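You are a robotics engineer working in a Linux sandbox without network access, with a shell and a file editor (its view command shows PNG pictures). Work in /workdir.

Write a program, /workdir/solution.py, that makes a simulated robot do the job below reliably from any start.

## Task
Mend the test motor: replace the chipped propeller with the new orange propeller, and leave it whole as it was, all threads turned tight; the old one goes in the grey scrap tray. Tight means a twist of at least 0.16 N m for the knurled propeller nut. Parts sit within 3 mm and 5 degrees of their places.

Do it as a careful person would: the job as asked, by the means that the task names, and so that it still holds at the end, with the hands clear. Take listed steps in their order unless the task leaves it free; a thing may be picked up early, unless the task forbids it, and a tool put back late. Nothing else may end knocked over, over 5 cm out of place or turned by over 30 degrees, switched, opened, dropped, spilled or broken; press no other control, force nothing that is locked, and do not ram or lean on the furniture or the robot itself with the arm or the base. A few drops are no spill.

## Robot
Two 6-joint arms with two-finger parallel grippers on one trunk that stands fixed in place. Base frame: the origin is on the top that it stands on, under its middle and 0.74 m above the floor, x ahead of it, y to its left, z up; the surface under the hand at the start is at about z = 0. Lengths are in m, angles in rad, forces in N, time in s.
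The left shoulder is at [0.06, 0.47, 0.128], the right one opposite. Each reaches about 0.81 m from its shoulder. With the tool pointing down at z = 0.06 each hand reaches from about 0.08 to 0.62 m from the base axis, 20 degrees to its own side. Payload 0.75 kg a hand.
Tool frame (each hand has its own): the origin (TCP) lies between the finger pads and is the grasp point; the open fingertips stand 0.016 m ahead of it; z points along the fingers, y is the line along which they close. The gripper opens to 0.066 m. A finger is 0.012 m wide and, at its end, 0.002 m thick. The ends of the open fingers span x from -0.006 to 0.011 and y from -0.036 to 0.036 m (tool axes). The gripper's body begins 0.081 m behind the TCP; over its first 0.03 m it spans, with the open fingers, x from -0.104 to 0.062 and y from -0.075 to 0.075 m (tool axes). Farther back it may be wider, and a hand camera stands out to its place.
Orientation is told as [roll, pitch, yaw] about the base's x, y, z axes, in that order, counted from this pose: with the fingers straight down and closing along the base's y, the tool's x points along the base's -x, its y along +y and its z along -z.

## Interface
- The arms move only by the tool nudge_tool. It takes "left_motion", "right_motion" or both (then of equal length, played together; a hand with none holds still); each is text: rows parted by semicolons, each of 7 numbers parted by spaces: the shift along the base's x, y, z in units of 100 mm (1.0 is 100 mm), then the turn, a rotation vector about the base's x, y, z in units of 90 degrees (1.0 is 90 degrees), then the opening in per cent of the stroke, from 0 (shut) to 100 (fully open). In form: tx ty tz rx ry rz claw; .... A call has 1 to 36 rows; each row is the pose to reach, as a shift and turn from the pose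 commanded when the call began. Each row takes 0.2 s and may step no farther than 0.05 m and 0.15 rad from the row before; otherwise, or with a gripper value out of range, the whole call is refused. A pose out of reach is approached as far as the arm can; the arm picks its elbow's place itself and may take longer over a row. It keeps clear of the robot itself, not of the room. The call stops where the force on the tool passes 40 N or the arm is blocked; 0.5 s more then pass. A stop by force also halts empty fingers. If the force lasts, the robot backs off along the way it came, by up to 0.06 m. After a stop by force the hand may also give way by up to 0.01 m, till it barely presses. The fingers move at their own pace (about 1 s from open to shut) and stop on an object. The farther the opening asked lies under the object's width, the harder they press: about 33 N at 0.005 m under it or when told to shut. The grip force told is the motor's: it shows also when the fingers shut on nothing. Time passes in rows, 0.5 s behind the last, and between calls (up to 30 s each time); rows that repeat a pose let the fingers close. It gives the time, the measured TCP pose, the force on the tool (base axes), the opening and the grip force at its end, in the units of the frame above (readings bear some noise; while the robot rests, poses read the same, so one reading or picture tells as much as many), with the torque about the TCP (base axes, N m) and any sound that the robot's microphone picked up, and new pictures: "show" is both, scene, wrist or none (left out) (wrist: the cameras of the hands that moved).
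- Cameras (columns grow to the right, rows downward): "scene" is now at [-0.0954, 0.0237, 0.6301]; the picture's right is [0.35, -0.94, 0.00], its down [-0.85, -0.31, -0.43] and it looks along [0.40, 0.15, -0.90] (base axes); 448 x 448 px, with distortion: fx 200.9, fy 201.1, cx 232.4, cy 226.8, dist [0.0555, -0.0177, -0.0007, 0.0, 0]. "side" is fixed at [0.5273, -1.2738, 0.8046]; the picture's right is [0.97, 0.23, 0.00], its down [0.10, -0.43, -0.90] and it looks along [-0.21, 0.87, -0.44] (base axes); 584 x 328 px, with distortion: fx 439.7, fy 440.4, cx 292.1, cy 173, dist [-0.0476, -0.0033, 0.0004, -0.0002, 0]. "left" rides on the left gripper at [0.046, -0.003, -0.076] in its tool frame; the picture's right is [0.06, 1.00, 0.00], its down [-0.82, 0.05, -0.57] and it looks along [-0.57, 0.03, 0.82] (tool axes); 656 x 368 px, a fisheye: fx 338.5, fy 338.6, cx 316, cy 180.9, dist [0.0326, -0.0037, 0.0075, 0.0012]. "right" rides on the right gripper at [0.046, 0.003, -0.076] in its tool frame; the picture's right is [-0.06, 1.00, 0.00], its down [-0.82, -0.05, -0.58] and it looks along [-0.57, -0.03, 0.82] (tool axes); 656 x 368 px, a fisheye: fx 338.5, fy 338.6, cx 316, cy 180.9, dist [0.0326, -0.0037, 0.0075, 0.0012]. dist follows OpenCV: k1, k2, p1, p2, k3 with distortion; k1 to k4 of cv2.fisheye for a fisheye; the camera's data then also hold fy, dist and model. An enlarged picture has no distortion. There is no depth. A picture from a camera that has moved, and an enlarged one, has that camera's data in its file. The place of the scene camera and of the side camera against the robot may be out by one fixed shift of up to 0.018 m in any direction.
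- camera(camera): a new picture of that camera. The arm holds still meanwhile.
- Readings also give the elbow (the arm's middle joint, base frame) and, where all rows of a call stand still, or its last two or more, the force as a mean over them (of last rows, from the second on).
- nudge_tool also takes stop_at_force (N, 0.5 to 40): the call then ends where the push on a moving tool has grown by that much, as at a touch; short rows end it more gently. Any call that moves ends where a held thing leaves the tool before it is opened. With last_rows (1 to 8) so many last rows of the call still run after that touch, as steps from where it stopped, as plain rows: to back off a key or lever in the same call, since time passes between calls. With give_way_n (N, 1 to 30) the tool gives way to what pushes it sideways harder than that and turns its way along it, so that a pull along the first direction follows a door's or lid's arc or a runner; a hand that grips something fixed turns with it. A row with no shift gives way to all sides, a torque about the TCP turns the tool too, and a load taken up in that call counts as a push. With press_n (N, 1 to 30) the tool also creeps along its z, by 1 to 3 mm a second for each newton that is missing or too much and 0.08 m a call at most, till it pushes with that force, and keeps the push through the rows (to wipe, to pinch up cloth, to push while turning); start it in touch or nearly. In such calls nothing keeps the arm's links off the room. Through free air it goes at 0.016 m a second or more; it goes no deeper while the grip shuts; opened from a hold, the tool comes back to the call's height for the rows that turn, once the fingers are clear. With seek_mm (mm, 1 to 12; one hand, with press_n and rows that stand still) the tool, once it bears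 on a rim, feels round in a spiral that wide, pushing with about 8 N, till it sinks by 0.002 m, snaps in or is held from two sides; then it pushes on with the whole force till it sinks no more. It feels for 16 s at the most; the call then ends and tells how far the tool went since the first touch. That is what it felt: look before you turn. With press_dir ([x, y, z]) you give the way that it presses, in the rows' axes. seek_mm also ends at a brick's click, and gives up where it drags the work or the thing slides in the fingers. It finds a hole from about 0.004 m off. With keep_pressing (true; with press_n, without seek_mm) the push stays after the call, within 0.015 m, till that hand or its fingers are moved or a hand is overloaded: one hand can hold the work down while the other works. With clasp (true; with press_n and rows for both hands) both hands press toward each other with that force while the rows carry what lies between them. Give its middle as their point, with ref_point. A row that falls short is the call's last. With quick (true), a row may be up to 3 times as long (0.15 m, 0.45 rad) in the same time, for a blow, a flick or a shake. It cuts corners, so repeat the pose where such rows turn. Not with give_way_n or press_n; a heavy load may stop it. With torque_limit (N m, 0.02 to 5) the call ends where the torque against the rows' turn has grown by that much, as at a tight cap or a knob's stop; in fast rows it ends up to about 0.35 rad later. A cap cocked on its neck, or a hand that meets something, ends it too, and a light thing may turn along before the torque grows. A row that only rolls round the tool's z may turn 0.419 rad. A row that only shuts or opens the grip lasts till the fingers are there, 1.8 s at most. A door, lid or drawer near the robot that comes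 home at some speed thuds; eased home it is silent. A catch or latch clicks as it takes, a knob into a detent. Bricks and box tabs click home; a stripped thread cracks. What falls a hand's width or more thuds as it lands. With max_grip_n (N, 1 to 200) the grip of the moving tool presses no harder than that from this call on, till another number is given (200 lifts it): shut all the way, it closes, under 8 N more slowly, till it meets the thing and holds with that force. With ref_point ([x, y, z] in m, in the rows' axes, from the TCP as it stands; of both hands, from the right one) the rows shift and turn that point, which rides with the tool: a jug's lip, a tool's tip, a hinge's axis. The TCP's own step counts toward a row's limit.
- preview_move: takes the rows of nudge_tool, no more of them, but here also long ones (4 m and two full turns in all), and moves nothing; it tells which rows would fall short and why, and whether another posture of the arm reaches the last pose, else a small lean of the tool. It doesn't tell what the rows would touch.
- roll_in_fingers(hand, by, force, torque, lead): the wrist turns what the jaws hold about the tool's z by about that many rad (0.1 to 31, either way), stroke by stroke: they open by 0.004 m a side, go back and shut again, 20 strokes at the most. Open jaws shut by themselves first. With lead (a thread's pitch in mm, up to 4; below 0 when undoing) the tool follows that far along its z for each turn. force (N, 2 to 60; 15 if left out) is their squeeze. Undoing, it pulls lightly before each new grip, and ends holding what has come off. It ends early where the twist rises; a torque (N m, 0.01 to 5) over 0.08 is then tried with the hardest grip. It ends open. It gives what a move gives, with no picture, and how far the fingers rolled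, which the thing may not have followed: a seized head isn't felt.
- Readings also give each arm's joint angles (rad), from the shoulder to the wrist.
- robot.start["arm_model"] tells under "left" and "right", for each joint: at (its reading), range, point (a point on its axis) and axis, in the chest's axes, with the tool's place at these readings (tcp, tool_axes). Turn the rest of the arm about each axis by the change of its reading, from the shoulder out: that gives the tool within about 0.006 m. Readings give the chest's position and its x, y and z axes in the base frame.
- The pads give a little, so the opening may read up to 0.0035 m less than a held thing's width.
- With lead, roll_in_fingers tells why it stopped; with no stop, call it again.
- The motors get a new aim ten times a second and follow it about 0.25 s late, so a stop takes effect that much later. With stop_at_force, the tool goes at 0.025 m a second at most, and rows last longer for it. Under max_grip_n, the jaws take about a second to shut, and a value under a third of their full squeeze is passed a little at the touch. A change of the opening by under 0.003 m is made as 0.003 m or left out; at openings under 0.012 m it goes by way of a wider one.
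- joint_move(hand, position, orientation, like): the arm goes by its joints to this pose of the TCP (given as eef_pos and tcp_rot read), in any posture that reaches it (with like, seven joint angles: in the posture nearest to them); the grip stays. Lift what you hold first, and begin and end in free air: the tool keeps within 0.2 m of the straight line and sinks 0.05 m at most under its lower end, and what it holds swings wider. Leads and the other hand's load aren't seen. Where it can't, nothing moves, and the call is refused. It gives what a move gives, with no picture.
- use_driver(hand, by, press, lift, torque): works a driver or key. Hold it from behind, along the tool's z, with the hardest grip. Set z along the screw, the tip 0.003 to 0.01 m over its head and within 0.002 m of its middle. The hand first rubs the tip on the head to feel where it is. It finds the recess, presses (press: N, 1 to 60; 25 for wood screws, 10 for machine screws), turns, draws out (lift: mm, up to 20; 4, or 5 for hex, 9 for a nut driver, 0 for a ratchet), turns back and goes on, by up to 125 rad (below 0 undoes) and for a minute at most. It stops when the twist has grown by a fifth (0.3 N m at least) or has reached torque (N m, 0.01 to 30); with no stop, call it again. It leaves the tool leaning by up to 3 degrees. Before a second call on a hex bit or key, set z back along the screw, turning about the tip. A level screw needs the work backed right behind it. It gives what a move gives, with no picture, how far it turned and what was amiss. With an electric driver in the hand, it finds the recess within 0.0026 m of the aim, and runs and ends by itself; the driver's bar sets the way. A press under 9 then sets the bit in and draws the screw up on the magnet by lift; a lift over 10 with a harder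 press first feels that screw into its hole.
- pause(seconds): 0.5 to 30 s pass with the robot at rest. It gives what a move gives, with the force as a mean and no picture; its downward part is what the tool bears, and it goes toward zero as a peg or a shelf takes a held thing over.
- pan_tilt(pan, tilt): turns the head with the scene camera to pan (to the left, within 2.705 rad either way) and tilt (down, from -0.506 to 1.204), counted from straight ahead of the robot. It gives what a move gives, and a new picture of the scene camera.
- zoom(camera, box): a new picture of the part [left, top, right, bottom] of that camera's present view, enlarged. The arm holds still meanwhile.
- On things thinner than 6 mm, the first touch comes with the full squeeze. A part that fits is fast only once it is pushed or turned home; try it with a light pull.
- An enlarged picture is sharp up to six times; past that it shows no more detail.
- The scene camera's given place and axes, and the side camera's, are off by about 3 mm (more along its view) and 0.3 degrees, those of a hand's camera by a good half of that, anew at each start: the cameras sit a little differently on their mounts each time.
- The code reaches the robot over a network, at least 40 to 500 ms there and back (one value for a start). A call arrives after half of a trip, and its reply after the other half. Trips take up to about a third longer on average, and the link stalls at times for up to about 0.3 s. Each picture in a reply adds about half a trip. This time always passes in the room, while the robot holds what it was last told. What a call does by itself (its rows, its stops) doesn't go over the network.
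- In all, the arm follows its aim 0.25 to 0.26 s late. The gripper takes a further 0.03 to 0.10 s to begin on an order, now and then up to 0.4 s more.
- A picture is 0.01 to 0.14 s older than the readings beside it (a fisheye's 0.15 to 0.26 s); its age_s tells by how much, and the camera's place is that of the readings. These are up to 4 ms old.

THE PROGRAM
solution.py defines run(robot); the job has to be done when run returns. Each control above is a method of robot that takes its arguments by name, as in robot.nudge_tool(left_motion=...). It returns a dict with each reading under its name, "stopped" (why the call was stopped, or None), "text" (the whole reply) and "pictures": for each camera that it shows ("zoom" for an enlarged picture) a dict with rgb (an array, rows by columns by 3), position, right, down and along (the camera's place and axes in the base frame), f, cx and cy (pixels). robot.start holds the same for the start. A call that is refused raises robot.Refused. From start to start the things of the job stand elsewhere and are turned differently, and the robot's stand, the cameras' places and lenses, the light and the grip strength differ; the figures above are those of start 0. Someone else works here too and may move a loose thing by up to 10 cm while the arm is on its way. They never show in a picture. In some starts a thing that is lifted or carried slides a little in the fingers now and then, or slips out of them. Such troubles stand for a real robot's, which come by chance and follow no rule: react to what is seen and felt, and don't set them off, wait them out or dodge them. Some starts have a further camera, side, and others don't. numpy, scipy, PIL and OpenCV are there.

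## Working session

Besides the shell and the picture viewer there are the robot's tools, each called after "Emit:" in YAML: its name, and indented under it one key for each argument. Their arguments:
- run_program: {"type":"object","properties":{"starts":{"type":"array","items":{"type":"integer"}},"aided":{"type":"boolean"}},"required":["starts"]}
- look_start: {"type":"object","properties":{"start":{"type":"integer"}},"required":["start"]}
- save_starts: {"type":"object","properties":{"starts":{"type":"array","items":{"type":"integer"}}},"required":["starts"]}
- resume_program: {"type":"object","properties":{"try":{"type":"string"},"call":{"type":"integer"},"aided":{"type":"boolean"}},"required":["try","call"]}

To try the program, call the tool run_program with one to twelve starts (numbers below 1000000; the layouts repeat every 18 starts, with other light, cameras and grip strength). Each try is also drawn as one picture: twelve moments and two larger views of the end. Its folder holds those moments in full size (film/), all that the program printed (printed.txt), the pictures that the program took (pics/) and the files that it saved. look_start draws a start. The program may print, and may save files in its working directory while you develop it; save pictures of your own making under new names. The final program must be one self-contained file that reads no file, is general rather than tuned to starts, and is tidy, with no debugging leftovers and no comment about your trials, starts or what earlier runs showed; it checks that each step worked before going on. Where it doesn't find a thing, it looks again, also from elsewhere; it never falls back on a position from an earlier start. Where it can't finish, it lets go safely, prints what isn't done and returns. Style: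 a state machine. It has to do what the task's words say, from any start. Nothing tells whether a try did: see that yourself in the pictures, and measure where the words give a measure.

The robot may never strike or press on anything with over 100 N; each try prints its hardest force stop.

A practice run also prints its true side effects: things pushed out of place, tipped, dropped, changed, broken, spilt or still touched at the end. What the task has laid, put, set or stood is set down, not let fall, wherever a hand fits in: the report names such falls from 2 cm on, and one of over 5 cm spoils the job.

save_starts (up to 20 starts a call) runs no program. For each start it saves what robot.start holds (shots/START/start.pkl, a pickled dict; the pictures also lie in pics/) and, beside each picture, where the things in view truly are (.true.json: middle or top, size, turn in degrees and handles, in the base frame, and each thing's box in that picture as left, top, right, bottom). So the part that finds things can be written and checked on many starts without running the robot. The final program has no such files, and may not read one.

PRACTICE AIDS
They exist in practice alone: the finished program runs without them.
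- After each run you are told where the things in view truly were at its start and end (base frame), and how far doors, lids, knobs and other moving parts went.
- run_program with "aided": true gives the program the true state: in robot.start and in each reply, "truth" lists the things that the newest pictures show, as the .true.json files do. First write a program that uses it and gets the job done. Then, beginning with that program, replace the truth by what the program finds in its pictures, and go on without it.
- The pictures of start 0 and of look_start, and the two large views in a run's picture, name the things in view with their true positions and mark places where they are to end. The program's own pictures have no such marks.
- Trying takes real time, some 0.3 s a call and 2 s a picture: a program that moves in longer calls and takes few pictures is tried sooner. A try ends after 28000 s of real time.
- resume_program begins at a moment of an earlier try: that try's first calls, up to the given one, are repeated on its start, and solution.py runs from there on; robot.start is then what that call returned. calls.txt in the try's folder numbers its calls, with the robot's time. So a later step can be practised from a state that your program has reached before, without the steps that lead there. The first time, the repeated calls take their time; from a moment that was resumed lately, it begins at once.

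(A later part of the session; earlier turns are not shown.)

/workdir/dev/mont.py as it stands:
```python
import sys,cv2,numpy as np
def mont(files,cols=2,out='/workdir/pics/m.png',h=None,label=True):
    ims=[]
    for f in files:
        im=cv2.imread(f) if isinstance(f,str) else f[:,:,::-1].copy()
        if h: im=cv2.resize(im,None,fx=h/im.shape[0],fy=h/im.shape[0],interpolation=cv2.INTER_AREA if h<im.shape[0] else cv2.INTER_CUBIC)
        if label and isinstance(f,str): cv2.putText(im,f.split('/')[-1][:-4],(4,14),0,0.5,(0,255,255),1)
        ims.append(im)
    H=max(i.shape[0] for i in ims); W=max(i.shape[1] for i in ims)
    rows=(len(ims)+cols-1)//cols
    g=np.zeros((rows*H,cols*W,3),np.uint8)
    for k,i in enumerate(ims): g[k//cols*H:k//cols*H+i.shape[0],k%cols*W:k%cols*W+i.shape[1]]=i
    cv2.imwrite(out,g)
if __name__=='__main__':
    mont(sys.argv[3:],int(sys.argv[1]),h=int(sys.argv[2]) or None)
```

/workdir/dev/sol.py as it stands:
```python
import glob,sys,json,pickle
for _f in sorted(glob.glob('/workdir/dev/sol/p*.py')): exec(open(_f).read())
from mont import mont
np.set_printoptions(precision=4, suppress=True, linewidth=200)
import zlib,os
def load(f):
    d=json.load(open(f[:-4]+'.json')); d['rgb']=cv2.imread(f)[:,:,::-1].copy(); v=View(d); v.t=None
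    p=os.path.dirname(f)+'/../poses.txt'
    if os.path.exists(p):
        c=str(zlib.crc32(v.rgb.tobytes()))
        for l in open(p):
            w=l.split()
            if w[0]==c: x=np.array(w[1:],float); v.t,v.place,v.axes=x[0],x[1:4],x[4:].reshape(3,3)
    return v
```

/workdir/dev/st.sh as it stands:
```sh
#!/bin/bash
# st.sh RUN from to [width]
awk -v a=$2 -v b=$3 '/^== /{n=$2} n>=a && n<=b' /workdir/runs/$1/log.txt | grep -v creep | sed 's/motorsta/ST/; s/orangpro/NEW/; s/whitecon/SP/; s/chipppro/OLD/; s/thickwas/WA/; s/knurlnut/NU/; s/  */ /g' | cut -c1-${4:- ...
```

```bash
cd /workdir/dev; cat show.py; ./st.sh 048_start123 9 14 200 | head -120
```

```text
exec(open('/workdir/dev/sol.py').read())
r,t0,t1=sys.argv[1],float(sys.argv[2]),float(sys.argv[3])
fs=[]
for f in sorted(glob.glob(f'/workdir/runs/{r}/pics/*.png'), key=lambda f:int(os.path.basename(f).split('_')[0])):
    try: v=load(f)
    except Exception: continue
    if v.t is not None and t0<=v.t<=t1: fs.append(f); print(os.path.basename(f), v.t)
os.system(f'python3 /workdir/dev/mont.py {sys.argv[4] if len(sys.argv)>4 else 3} {sys.argv[5] if len(sys.argv)>5 else 330} '+' '.join(fs))
== 9 t=602.9 PICK_UP nut [ST [382. 98. 61.] -67 0] [NEW [383. 99. 83.] -67 0] [SP [274. 218. 24.] 164 0] [OLD [ 275. -123. 10.] -163 0] [WA [383. 98. 93.] -50 0] [NU [274. 70. 7.] -164 180]
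 approach [290.8 65. 0. ] [194.8 0. ]
 look 620.5 True [16.2 -4.8 1.9] [-1. 0.3 4.3] tcp [303.3 69. 150. ]
 find nut [291. 65.1 14. ] d [0.1 0.1 0. ] 0.97
 approach [291. 65.1 0. ] [194.8 0. ]
 look 625.5 True [16. -4.7 1.6] [-1. 0.3 4.5] tcp [287.4 64.2 44.3]
 find nut [290.8 64.8 14. ] d [-0.2 -0.3 0. ] 0.93
 settle 625.5 [ 0.5 -0.2 0. ]
 slide 630.1 True [-0.2 0. 0.4] z 21.7 F [ 0.6 -1. 4.2]
 settle 631.1 [-0.5 -0.2 0.4]
 grip 632.8 0.0 24.8 tcp [288.4 63.8 19.4] F [ 0.8 -2.5 1.6]
== 10 t=636.0 PUT_ON nut [ST [382. 98. 61.] -67 0] [NEW [383. 99. 83.] -67 0] [SP [274. 218. 24.] 164 0] [OLD [ 275. -123. 10.] -163 0] [WA [383. 98. 93.] -50 0] [NU [275. 68. 171.] -164 180]
 settle 647.7 [-0.8 -1. 0.3]
 look 649.0 True [17.1 -5. 1.5] [-1.2 0.3 4.3] tcp [352.8 93.1 184.5]
 find nut [353.4 87.9 181.1] d [-0.4 -2.8 2. ] 0.82
 tilt [-0.2 0.2 -0.3] -0.6
 hold True [4.9 1.5 3.4] 15.0
 tip [399.2 93.9] d [0.2 0.1] 0.95
 settle 653.8 [-0.7 -0.1 -0.1]
 look 655.1 True [16.8 -5. 1.4] [-1.2 0. 4.3] tcp [398.8 99.3 148.4]
 find nut [400. 93.4 146.5] d [ 0.7 -0.8 1.5] 0.77
 tilt [ 0.5 -0.8 2. ] -4.3
 hold False [5.9 1.2 1.9] 15.0
 settle 655.1 [-0.7 0.5 -0.5]
 look 655.1 True [16.7 -5. 1.3] [-1.2 0.1 4.3] tcp [398.7 99.3 148.3]
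 find nut [399.8 93.7 145.6] d [-0.2 0.3 -0.8] 0.78
 tilt [ 0.5 -0.9 2.2] -4.2
 hold True [5.6 1.2 2.7] 15.0
 settle 660.8 [ 0.3 -0.2 -1. ]
 slide 665.0 False [-0. 0.2 -7.4] z 141.1 F [ 6.2 -6.4 12. ]
 slide 669.4 True [ 0.1 0.1 -1.7] z 148.4 F [-0.2 0.2 -4.2]
 settle 669.4 [0.6 0.3 0.3]
 look 670.7 True [16.8 -5. 1.6] [-1.1 0. 4.3] tcp [397.6 99. 149.2]
 find nut [398.8 92.7 147.6] d [ 0.1 -0.6 1.1] 0.78
 tilt [ 0.1 -0.2 0.6] -2.3
 hold True [6.2 1.3 1.6] 15.0
 settle 673.1 [-0.3 0.2 -1.5]
 slide 681.6 False [-0.7 0.3 -9. ] z 141.6 F [ 1.6 -2.1 11.2]
 slide 683.7 True [-0.8 -0.4 -0. ] z 145.6 F [-7.4 7.9 -4.3]
!! PUT_ON (nut): it does not go onto the shaft
== 11 t=686.5 SET_ASIDE nut [ST [382. 98. 61.] -67 0] [NEW [383. 99. 83.] -67 0] [SP [274. 218. 24.] 164 0] [OLD [ 275. -123. 10.] -163 0] [WA [383. 98. 93.] -50 0] [NU [383. 101. 171.] 114 180]
 approach [439. 314. 0.] [252.1 -0. ]
 look 698.5 True [16.1 -4.8 1.5] [-1. -0.4 4.5] tcp [434.7 309.3 89.1]
 look 702.1 True [16. -4.7 1.5] [-0.9 -0.4 4.6] tcp [435.3 308.3 39.9]
 find nut [436.7 310.3 34. ] d [-1.9 -3.5 -4.4] 0.92
 tilt [0. 0. 0.1] -0.2
 hold True [2.3 0.6 5.9] 15.0
 slide 705.8 True [-1.5 0.1 0. ] z 25.9 F [ 1.2 -0.4 3.4]
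 slide 708.9 True [-0. -0.2 -0.2] z 20.6 F [ 2.5 -0.7 1.8]
 grip 710.4 42.0 42.1 tcp [438.6 311.8 20.3] F [ 4.3 -1.5 1.3]
== 12 t=713.5 PICK_UP nut [ST [382. 98. 61.] -67 0] [NEW [383. 99. 83.] -67 0] [SP [274. 218. 24.] 164 0] [OLD [ 275. -123. 10.] -163 0] [WA [383. 98. 93.] -50 0] [NU [422. 319. 7.] -107 180]
 grip 715.0 48.0 48.1 tcp [440.2 311.2 186.4] F [ 7.4 -3.3 3.5]
 approach [439. 314.2 0. ] [252.1 0. ]
 look 719.1 True [16.4 -4.5 1.4] [-1. -0.5 4.4] tcp [444.1 329. 149.4]
 find nut [438.8 314.4 14. ] d [-0.3 0.1 0. ] 0.98
 approach [438.8 314.4 0. ] [252.1 0. ]
 look 724.2 True [16.1 -4.4 1.5] [-0.9 -0.4 4.7] tcp [437.3 312. 44.7]
 find nut [439.1 314.4 14. ] d [0.4 0. 0. ] 0.96
 settle 724.2 [ 0.9 -0.5 0. ]
 slide 728.9 True [0.3 0.1 0.2] z 21.9 F [ 0.8 -1.1 3.3]
 settle 729.9 [-0.3 -0.1 -0.5]
 grip 731.6 0.0 24.8 tcp [438.9 311.8 20.3] F [ 3.6 -3. 3.6]
== 13 t=734.6 PUT_ON nut [ST [382. 98. 61.] -67 0] [NEW [383. 99. 83.] -67 0] [SP [274. 218. 24.] 164 0] [OLD [ 275. -123. 10.] -163 0] [WA [383. 98. 93.] -50 0] [NU [423. 319. 170.] -107 180]
 settle 743.7 [ 0.4 -0. 0.3]
 look 745.0 True [17. -5.4 1.5] [-1.2 0.2 4.3] tcp [351.4 90.9 185.3]
 find nut [352.3 84.9 183. ] d [-0. -3.6 4. ] 0.82
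 tilt [ 0.3 -0.4 1.2] -3.9
 hold True [5.9 1.5 2.3] 72.1
 tip [399. 93.7] d [-0.2 -0.2] 0.95
 settle 749.8 [-0.7 -1.2 0.5]
 look 751.1 True [16.7 -5. 1.5] [-1.2 0. 4.3] tcp [398.6 101.4 146.2]
 find nut [399.7 95.5 143.4] d [ 0.1 0. -0.4] 0.78
 tilt [ 0.3 -0.6 1.4] -3.5
 hold True [5.9 1.3 2.7] 72.1
 settle 757.6 [ 0.2 -0.2 0.5]
 slide 777.5 True [-0.7 1.4 4. ] z 129.8 F [ 3.6 -5.9 4.4]
 slide 781.6 True [-0.7 1.6 3.1] z 118.7 F [-6.5 5.8 -2. ]
 grip 783.1 42.0 41.4 tcp [398.4 99. 118.6] F [-4.9 5.1 -0.9]
 grip 784.3 48.0 47.6 tcp [398.4 99. 118.5] F [ 2.7 -2.2 1.2]
 settle 786.1 [ 1.4 -1. 0.3]
 look 787.5 True [16.7 -5.3 1.3] [-1.1 0.1 4.2] tcp [396.4 96.8 165.5]
 find nut [399.8 92.8 114.2] d [ 0.8 -0.9 -4.8] 0.66
 recog nut 0.66 tint 0.84 0.40
 find washer [397. 93.5 98.2] d [-2. -0.2 1.2] 0.47
 recog washer 0.3 tint 0.82 0.40
 plate [399.5 93.8] 113.0 0.41
 blades 112.8 0.5
== 14 t=787.5 SCREW_ON nut [ST [382. 98. 61.] -67 0] [NEW [383. 99. 83.] -67 0] [SP [274. 218. 24.] 164 0] [OLD [ 275. -123. 10.] -163 0] [WA [383. 98. 93.] -50 0] [NU [383. 98. 104.] 125 180]
 settle 791.4 [ 0.5 -0.5 2.1]
 look 792.7 True [16.9 -5. 1.3] [-1.2 0.1 4.3] tcp [397.1 97. 148.5]
 tip [399.1 93.7] d [0.1 0. ] 0.97
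 slide 797.1 True [0.3 0.2 0.5] z 124.5 F [ 2.3 -2. 3.2]
 look 798.4 True [16.9 -5.1 1.5] [-1.2 0.1 4.3] tcp [399. 93.6 124.4]
 tip [399. 93.7] d [-0.1 0. ] 0.86
 onshaft 111.0 0.68
 settle 802.9 [-0. -0.3 0.2]
 grip 805.4 0.0 24.8 tcp [399.8 94.1 116.7] F [-0.1 -0.5 0.1]
 roll 812.0 -2.85 -2.844 T 0.03 tcp [399.7 94.3 117.3] F [ 0.9 -1.3 0.3] 24.8
 grip 813.4 36.0 35.9 tcp [399.5 94.5 117.5] F [-1.7 0.4 -1.9]
 roll 817.1 2.85 2.829 T -0.04 tcp [399.3 94.3 117.5] F [-0.7 1.3 -0.7] 35.9
 look 818.4 True [17.1 -4.9 1.5] [-1.2 0.1 4.3] tcp [399.4 94.6 117.8]
 tip [399. 93.8] d [0. 0.1] 0.75
 onshaft 111.0 0.68
 settle 820.9 [0.1 0. 0.7]
 grip 822.7 0.0 25.1 tcp [399.7 94.8 114. ] F [ 1.6 -1.8 0. ]
 roll 829.4 -2.85 -2.844 T -0.01 tcp [399.3 94.9 114. ] F [ 2.6 -1.7 -0.7] 25.1
 grip 830.8 36.0 36.1 tcp [399.2 95. 114.2] F [-2.8 2.9 -3.2]
 roll 834.5 2.85 2.835 T -0.02 tcp [398.5 94.4 114.4] F [-0.1 -0.2 -0.9] 36.1
 look 835.8 True [17.1 -5. 1.4] [-1.2 0.1 4.4] tcp [398.5 94.3 114.4]
 tip [399.2 93.7] d [ 0.1 -0.1] 0.75
 onshaft 111.5 0.7
 settle 839.3 [-0.6 -0.4 1.2]
 grip 841.1 0.0 25.3 tcp [399.6 94.6 113.8] F [ 1.8 -2.1 1.1]
 roll 847.8 -2.85 -2.841 T 0.0 tcp [399.9 94.3 113.9] F [-4.4 4.9 -0.9] 25.3
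 grip 849.2 36.0 36.3 tcp [400.1 94.2 113.9] F [ 0.7 -1.7 2.8]
 roll 852.8 2.85 2.834 T 0.0 tcp [399.7 94.7 114.1] F [-1.4 1.6 -0.2] 36.3
 look 854.2 True [16.8 -5.1 1.3] [-1.2 0. 4.4] tcp [399.4 94.6 114. ]
 tip [399. 93.7] d [-0.2 0.1] 0.75
 onshaft 110.9 0.7
 settle 856.6 [-0.2 -0.5 1. ]
```

```bash
cd /workdir/dev; python3 show.py 048_start123 625 656 4 330; grep -A8 "PUT_ON nut" ../runs/047_start123/log.txt | cut -c1-150; grep -h -A12 "PUT_ON nut" ../runs/043_*/log.txt | grep "find nut\|tilt" | paste - - - - | cut -c1-250
```

```text
439_left.png 625.5
440_zoom.png 625.5
452_left.png 649.0
453_zoom.png 649.0
454_zoom.png 649.0
458_left.png 655.1
459_zoom.png 655.1
460_left.png 655.1
461_zoom.png 655.1
== 19 t=604.0 PUT_ON nut [motorsta [382.  99.  61.] -67 0] [orangpro [382.  99.  83.] -67 0] [whitecon [275. 219.  24.] -168 0] [chipppro [ 274. -124.
    settle 613.1 [0.7 0.1 0.6]
    look 614.4 True [17.1 -5.3  1.5] [-1.1  0.3  4.3] tcp [350.3  92.3 184.6]
    find nut [350.2  87.8 177.7] d [-1.4 -1.1 -1.3] 0.85
    tilt [-0.   0.  -0.1] 0.2
    hold True [4.1 1.7 6.9] 72.4
    tip [399.1  93.9] d [0.1 0.1] 0.95
    settle 619.0 [-0.9  0.2  0.9]
    creep [-0.2 -0.2 -0.7]
    find nut [225.9 158.  180.6] d [-1.3 -1.   0.2] 0.79 tint 0.76 0.31	    tilt [ 0.  -0.2  0.3] -1.1	    find nut [269.7 149.4 144.9] d [ 0.  -0.2 -0.6] 0.79 tint 0.74 0.26	    tilt [ 0.  0. -0.] 0.0
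    find nut [399.7  90.6 179.6] d [-1.3 -1.3  0. ] 0.85 tint 0.68 0.22	    tilt [ 0.  -0.   0.1] -0.2	    find nut [446.7  81.5 145.4] d [-0.1  0.1 -0.3] 0.79 tint 0.69 0.22	    tilt [ 0.  -0.   0.1] -0.4
    find nut [307.1  51.9 181. ] d [ 0.8 -0.8  0.1] 0.82 tint 0.75 0.29	    tilt [-0.   0.1 -0.1] 0.2	    find nut [352.2  43.  141.9] d [-0.1  0.  -0.1] 0.71 tint 0.74 0.28	    tilt [-0. -0.  0.] -0.1
    find nut [268.6  80.9 177.3] d [ 0.7  0.3 -1.5] 0.82 tint 0.73 0.21	    tilt [-0.  -0.1  0.3] -0.7	    find nut [307.2  54.3 144.2] d [-0.2  0.1 -0.2] 0.78 tint 0.75 0.25	    tilt [0. 0. 0.] -0.2
    find nut [342.9 186.3 178.4] d [ 0.2 -1.6 -0.1] 0.83 tint 0.65 0.22	    tilt [ 0.3 -0.1  0.6] -2.8	    find nut [331.3 141.9 143.8] d [-0.2  0.2 -0.6] 0.78 tint 0.69 0.18	    tilt [ 0.1 -0.   0.2] -0.6
    find nut [336.4  66.  179.4] d [-0.9 -1.   0.9] 0.83 tint 0.78 0.35	    tilt [-0.1  0.1 -0.3] 0.7	    find nut [383.8  69.4 143. ] d [ 0.2  0.3 -0.6] 0.81 tint 0.78 0.36	    tilt [-0.  0. -0.] -0.1
    find nut [409.3  40.4 175.9] d [-1.6 -0.2 -2.9] 0.88 tint 0.76 0.34	    tilt [-0.   0.  -0.1] 2.1	    find nut [460.9  42.7 138.9] d [-0.2 -0.1 -0.5] 0.83 tint 0.76 0.35	    tilt [-0.   0.  -0.1] 1.7
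    find nut [311.5 107.1 178.1] d [-0.5 -0.1 -0.1] 0.85 tint 0.76 0.34	    tilt [-0.   0.1 -0.2] 0.5	    find nut [358.9 113.8 145.4] d [-0.2  0.4 -0.1] 0.81 tint 0.76 0.33	    tilt [-0.   0.  -0.1] 0.1
    find nut [313.6 156.2 178.5] d [-0.9 -1.3  0.3] 0.81 tint 0.76 0.34	    tilt [-0.   0.1 -0.1] 1.0	    find nut [357.5 156.8 143.8] d [-0.1  0.4 -0.3] 0.81 tint 0.76 0.36	    tilt [-0.  0. -0.] -0.1
    find nut [344.2 152.6 179.8] d [ 1.   1.1 -0.5] 0.8 tint 0.69 0.20	    tilt [-0.  -0.2  0.5] -2.0	    find nut [391.7 137.8 145.5] d [-0.1 -0.  -0.1] 0.78 tint 0.71 0.18	    tilt [ 0.  -0.1  0.2] -0.6
    find nut [299.8 142.4 179.9] d [ 1.   0.5 -0.3] 0.74 tint 0.71 0.28	    tilt [ 0.  -0.2  0.3] -2.0	    find nut [342.1 125.7 144.2] d [-0.3 -0.5  0.4] 0.79 tint 0.70 0.23	    tilt [-0.  -0.   0.1] -0.3
    find nut [384.1  70.5 178.1] d [ 0.1 -1.7  0. ] 0.93 tint 0.83 0.40	    tilt [0.  0.1 0.3] -0.8	    find nut [427.4  68.  144.4] d [ 0.1 -0.1 -0. ] 0.94 tint 0.85 0.40	    tilt [0.  0.1 0.2] -0.7
```

View /workdir/pics/m.png

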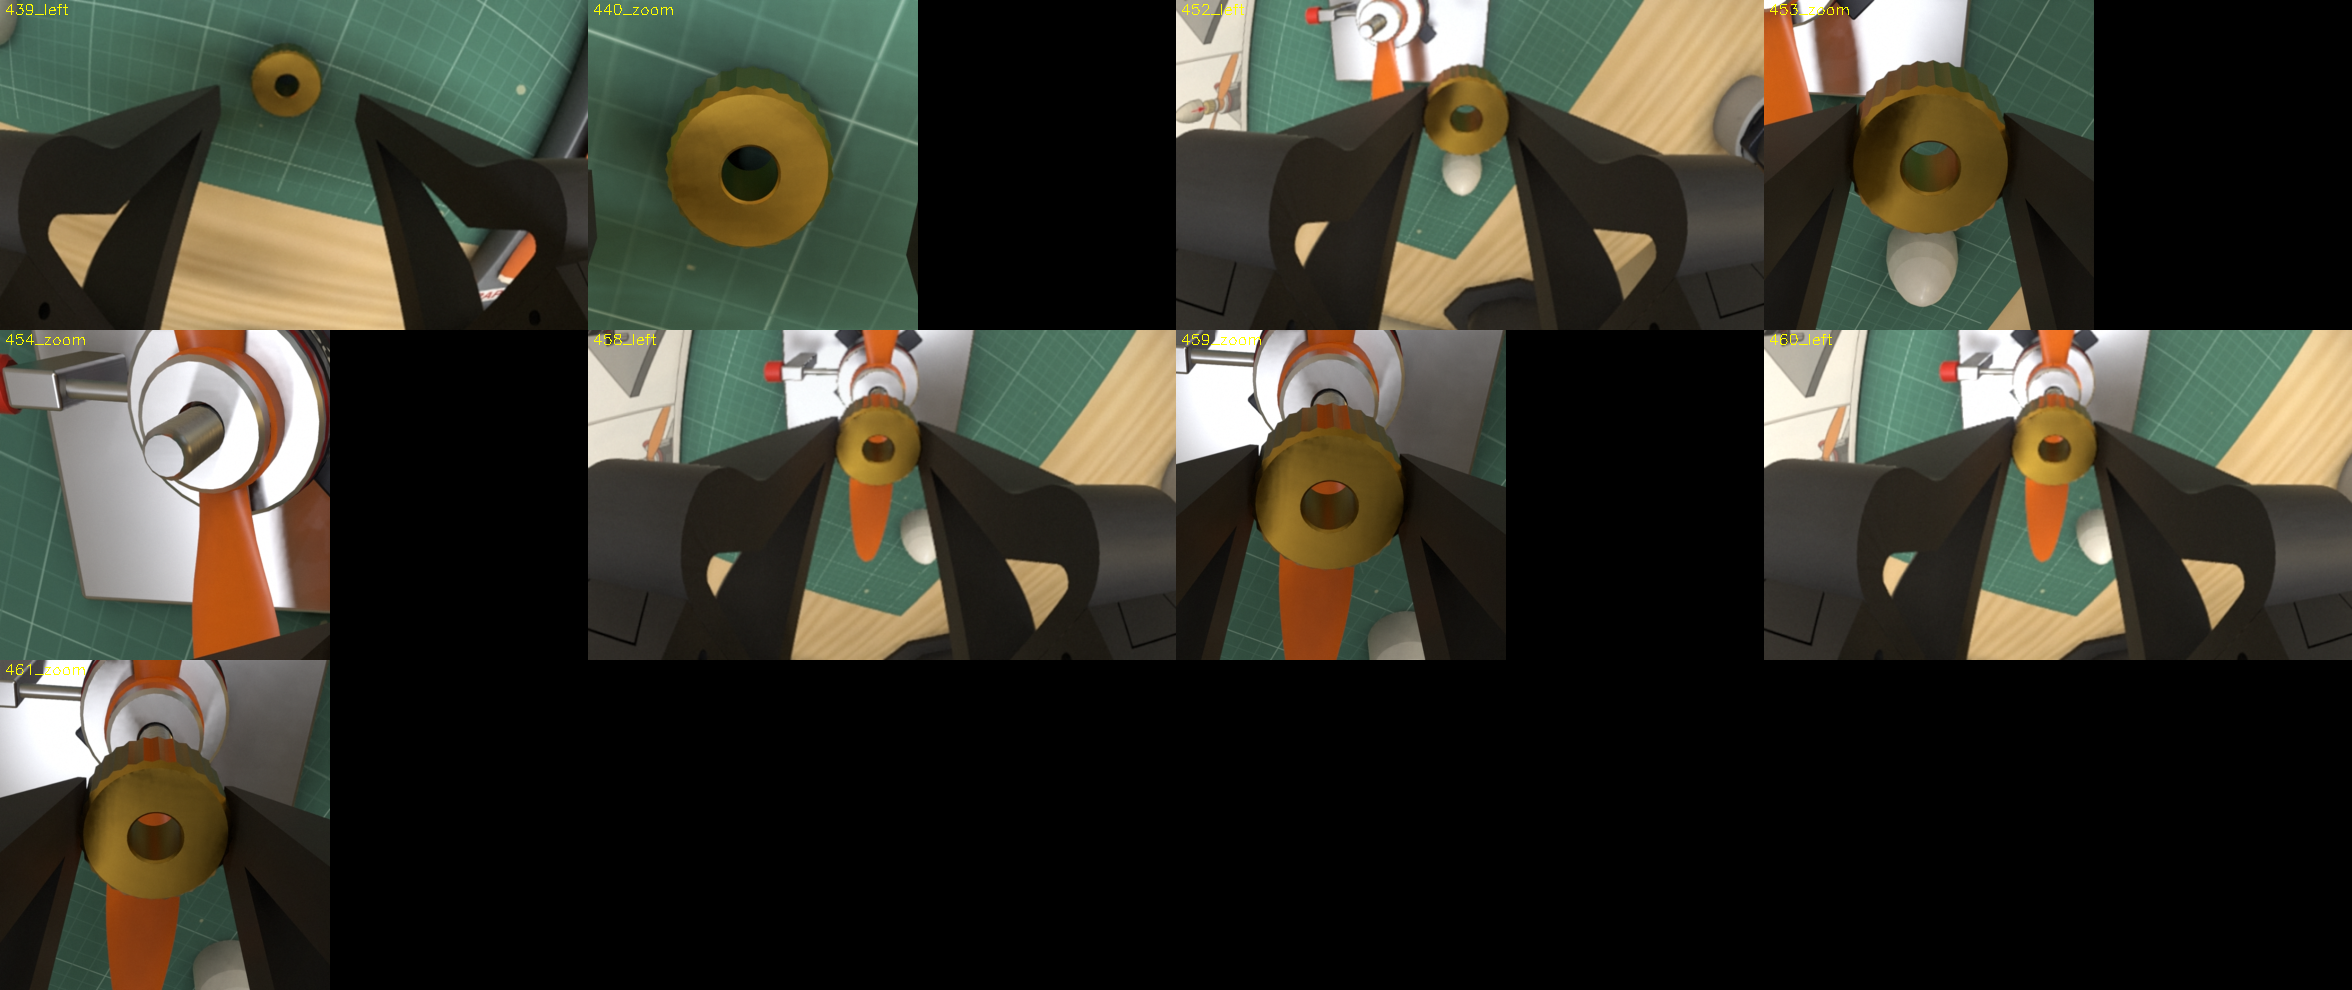

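```bash
cd /workdir/dev; cat mont.py | head -20; python3 show.py 047_start123 594 622 4 330; ls ../runs/048_start123/pics/440_zoom.png
```

```text
import sys,cv2,numpy as np
def mont(files,cols=2,out='/workdir/pics/m.png',h=None,label=True):
    ims=[]
    for f in files:
        im=cv2.imread(f) if isinstance(f,str) else f[:,:,::-1].copy()
        if h: im=cv2.resize(im,None,fx=h/im.shape[0],fy=h/im.shape[0],interpolation=cv2.INTER_AREA if h<im.shape[0] else cv2.INTER_CUBIC)
        if label and isinstance(f,str): cv2.putText(im,f.split('/')[-1][:-4],(4,14),0,0.5,(0,255,255),1)
        ims.append(im)
    H=max(i.shape[0] for i in ims); W=max(i.shape[1] for i in ims)
    rows=(len(ims)+cols-1)//cols
    g=np.zeros((rows*H,cols*W,3),np.uint8)
    for k,i in enumerate(ims): g[k//cols*H:k//cols*H+i.shape[0],k%cols*W:k%cols*W+i.shape[1]]=i
    cv2.imwrite(out,g)
if __name__=='__main__':
    mont(sys.argv[3:],int(sys.argv[1]),h=int(sys.argv[2]) or None)
445_left.png 614.4
446_zoom.png 614.4
447_zoom.png 614.4
451_left.png 620.4
452_zoom.png 620.4
../runs/048_start123/pics/440_zoom.png
```

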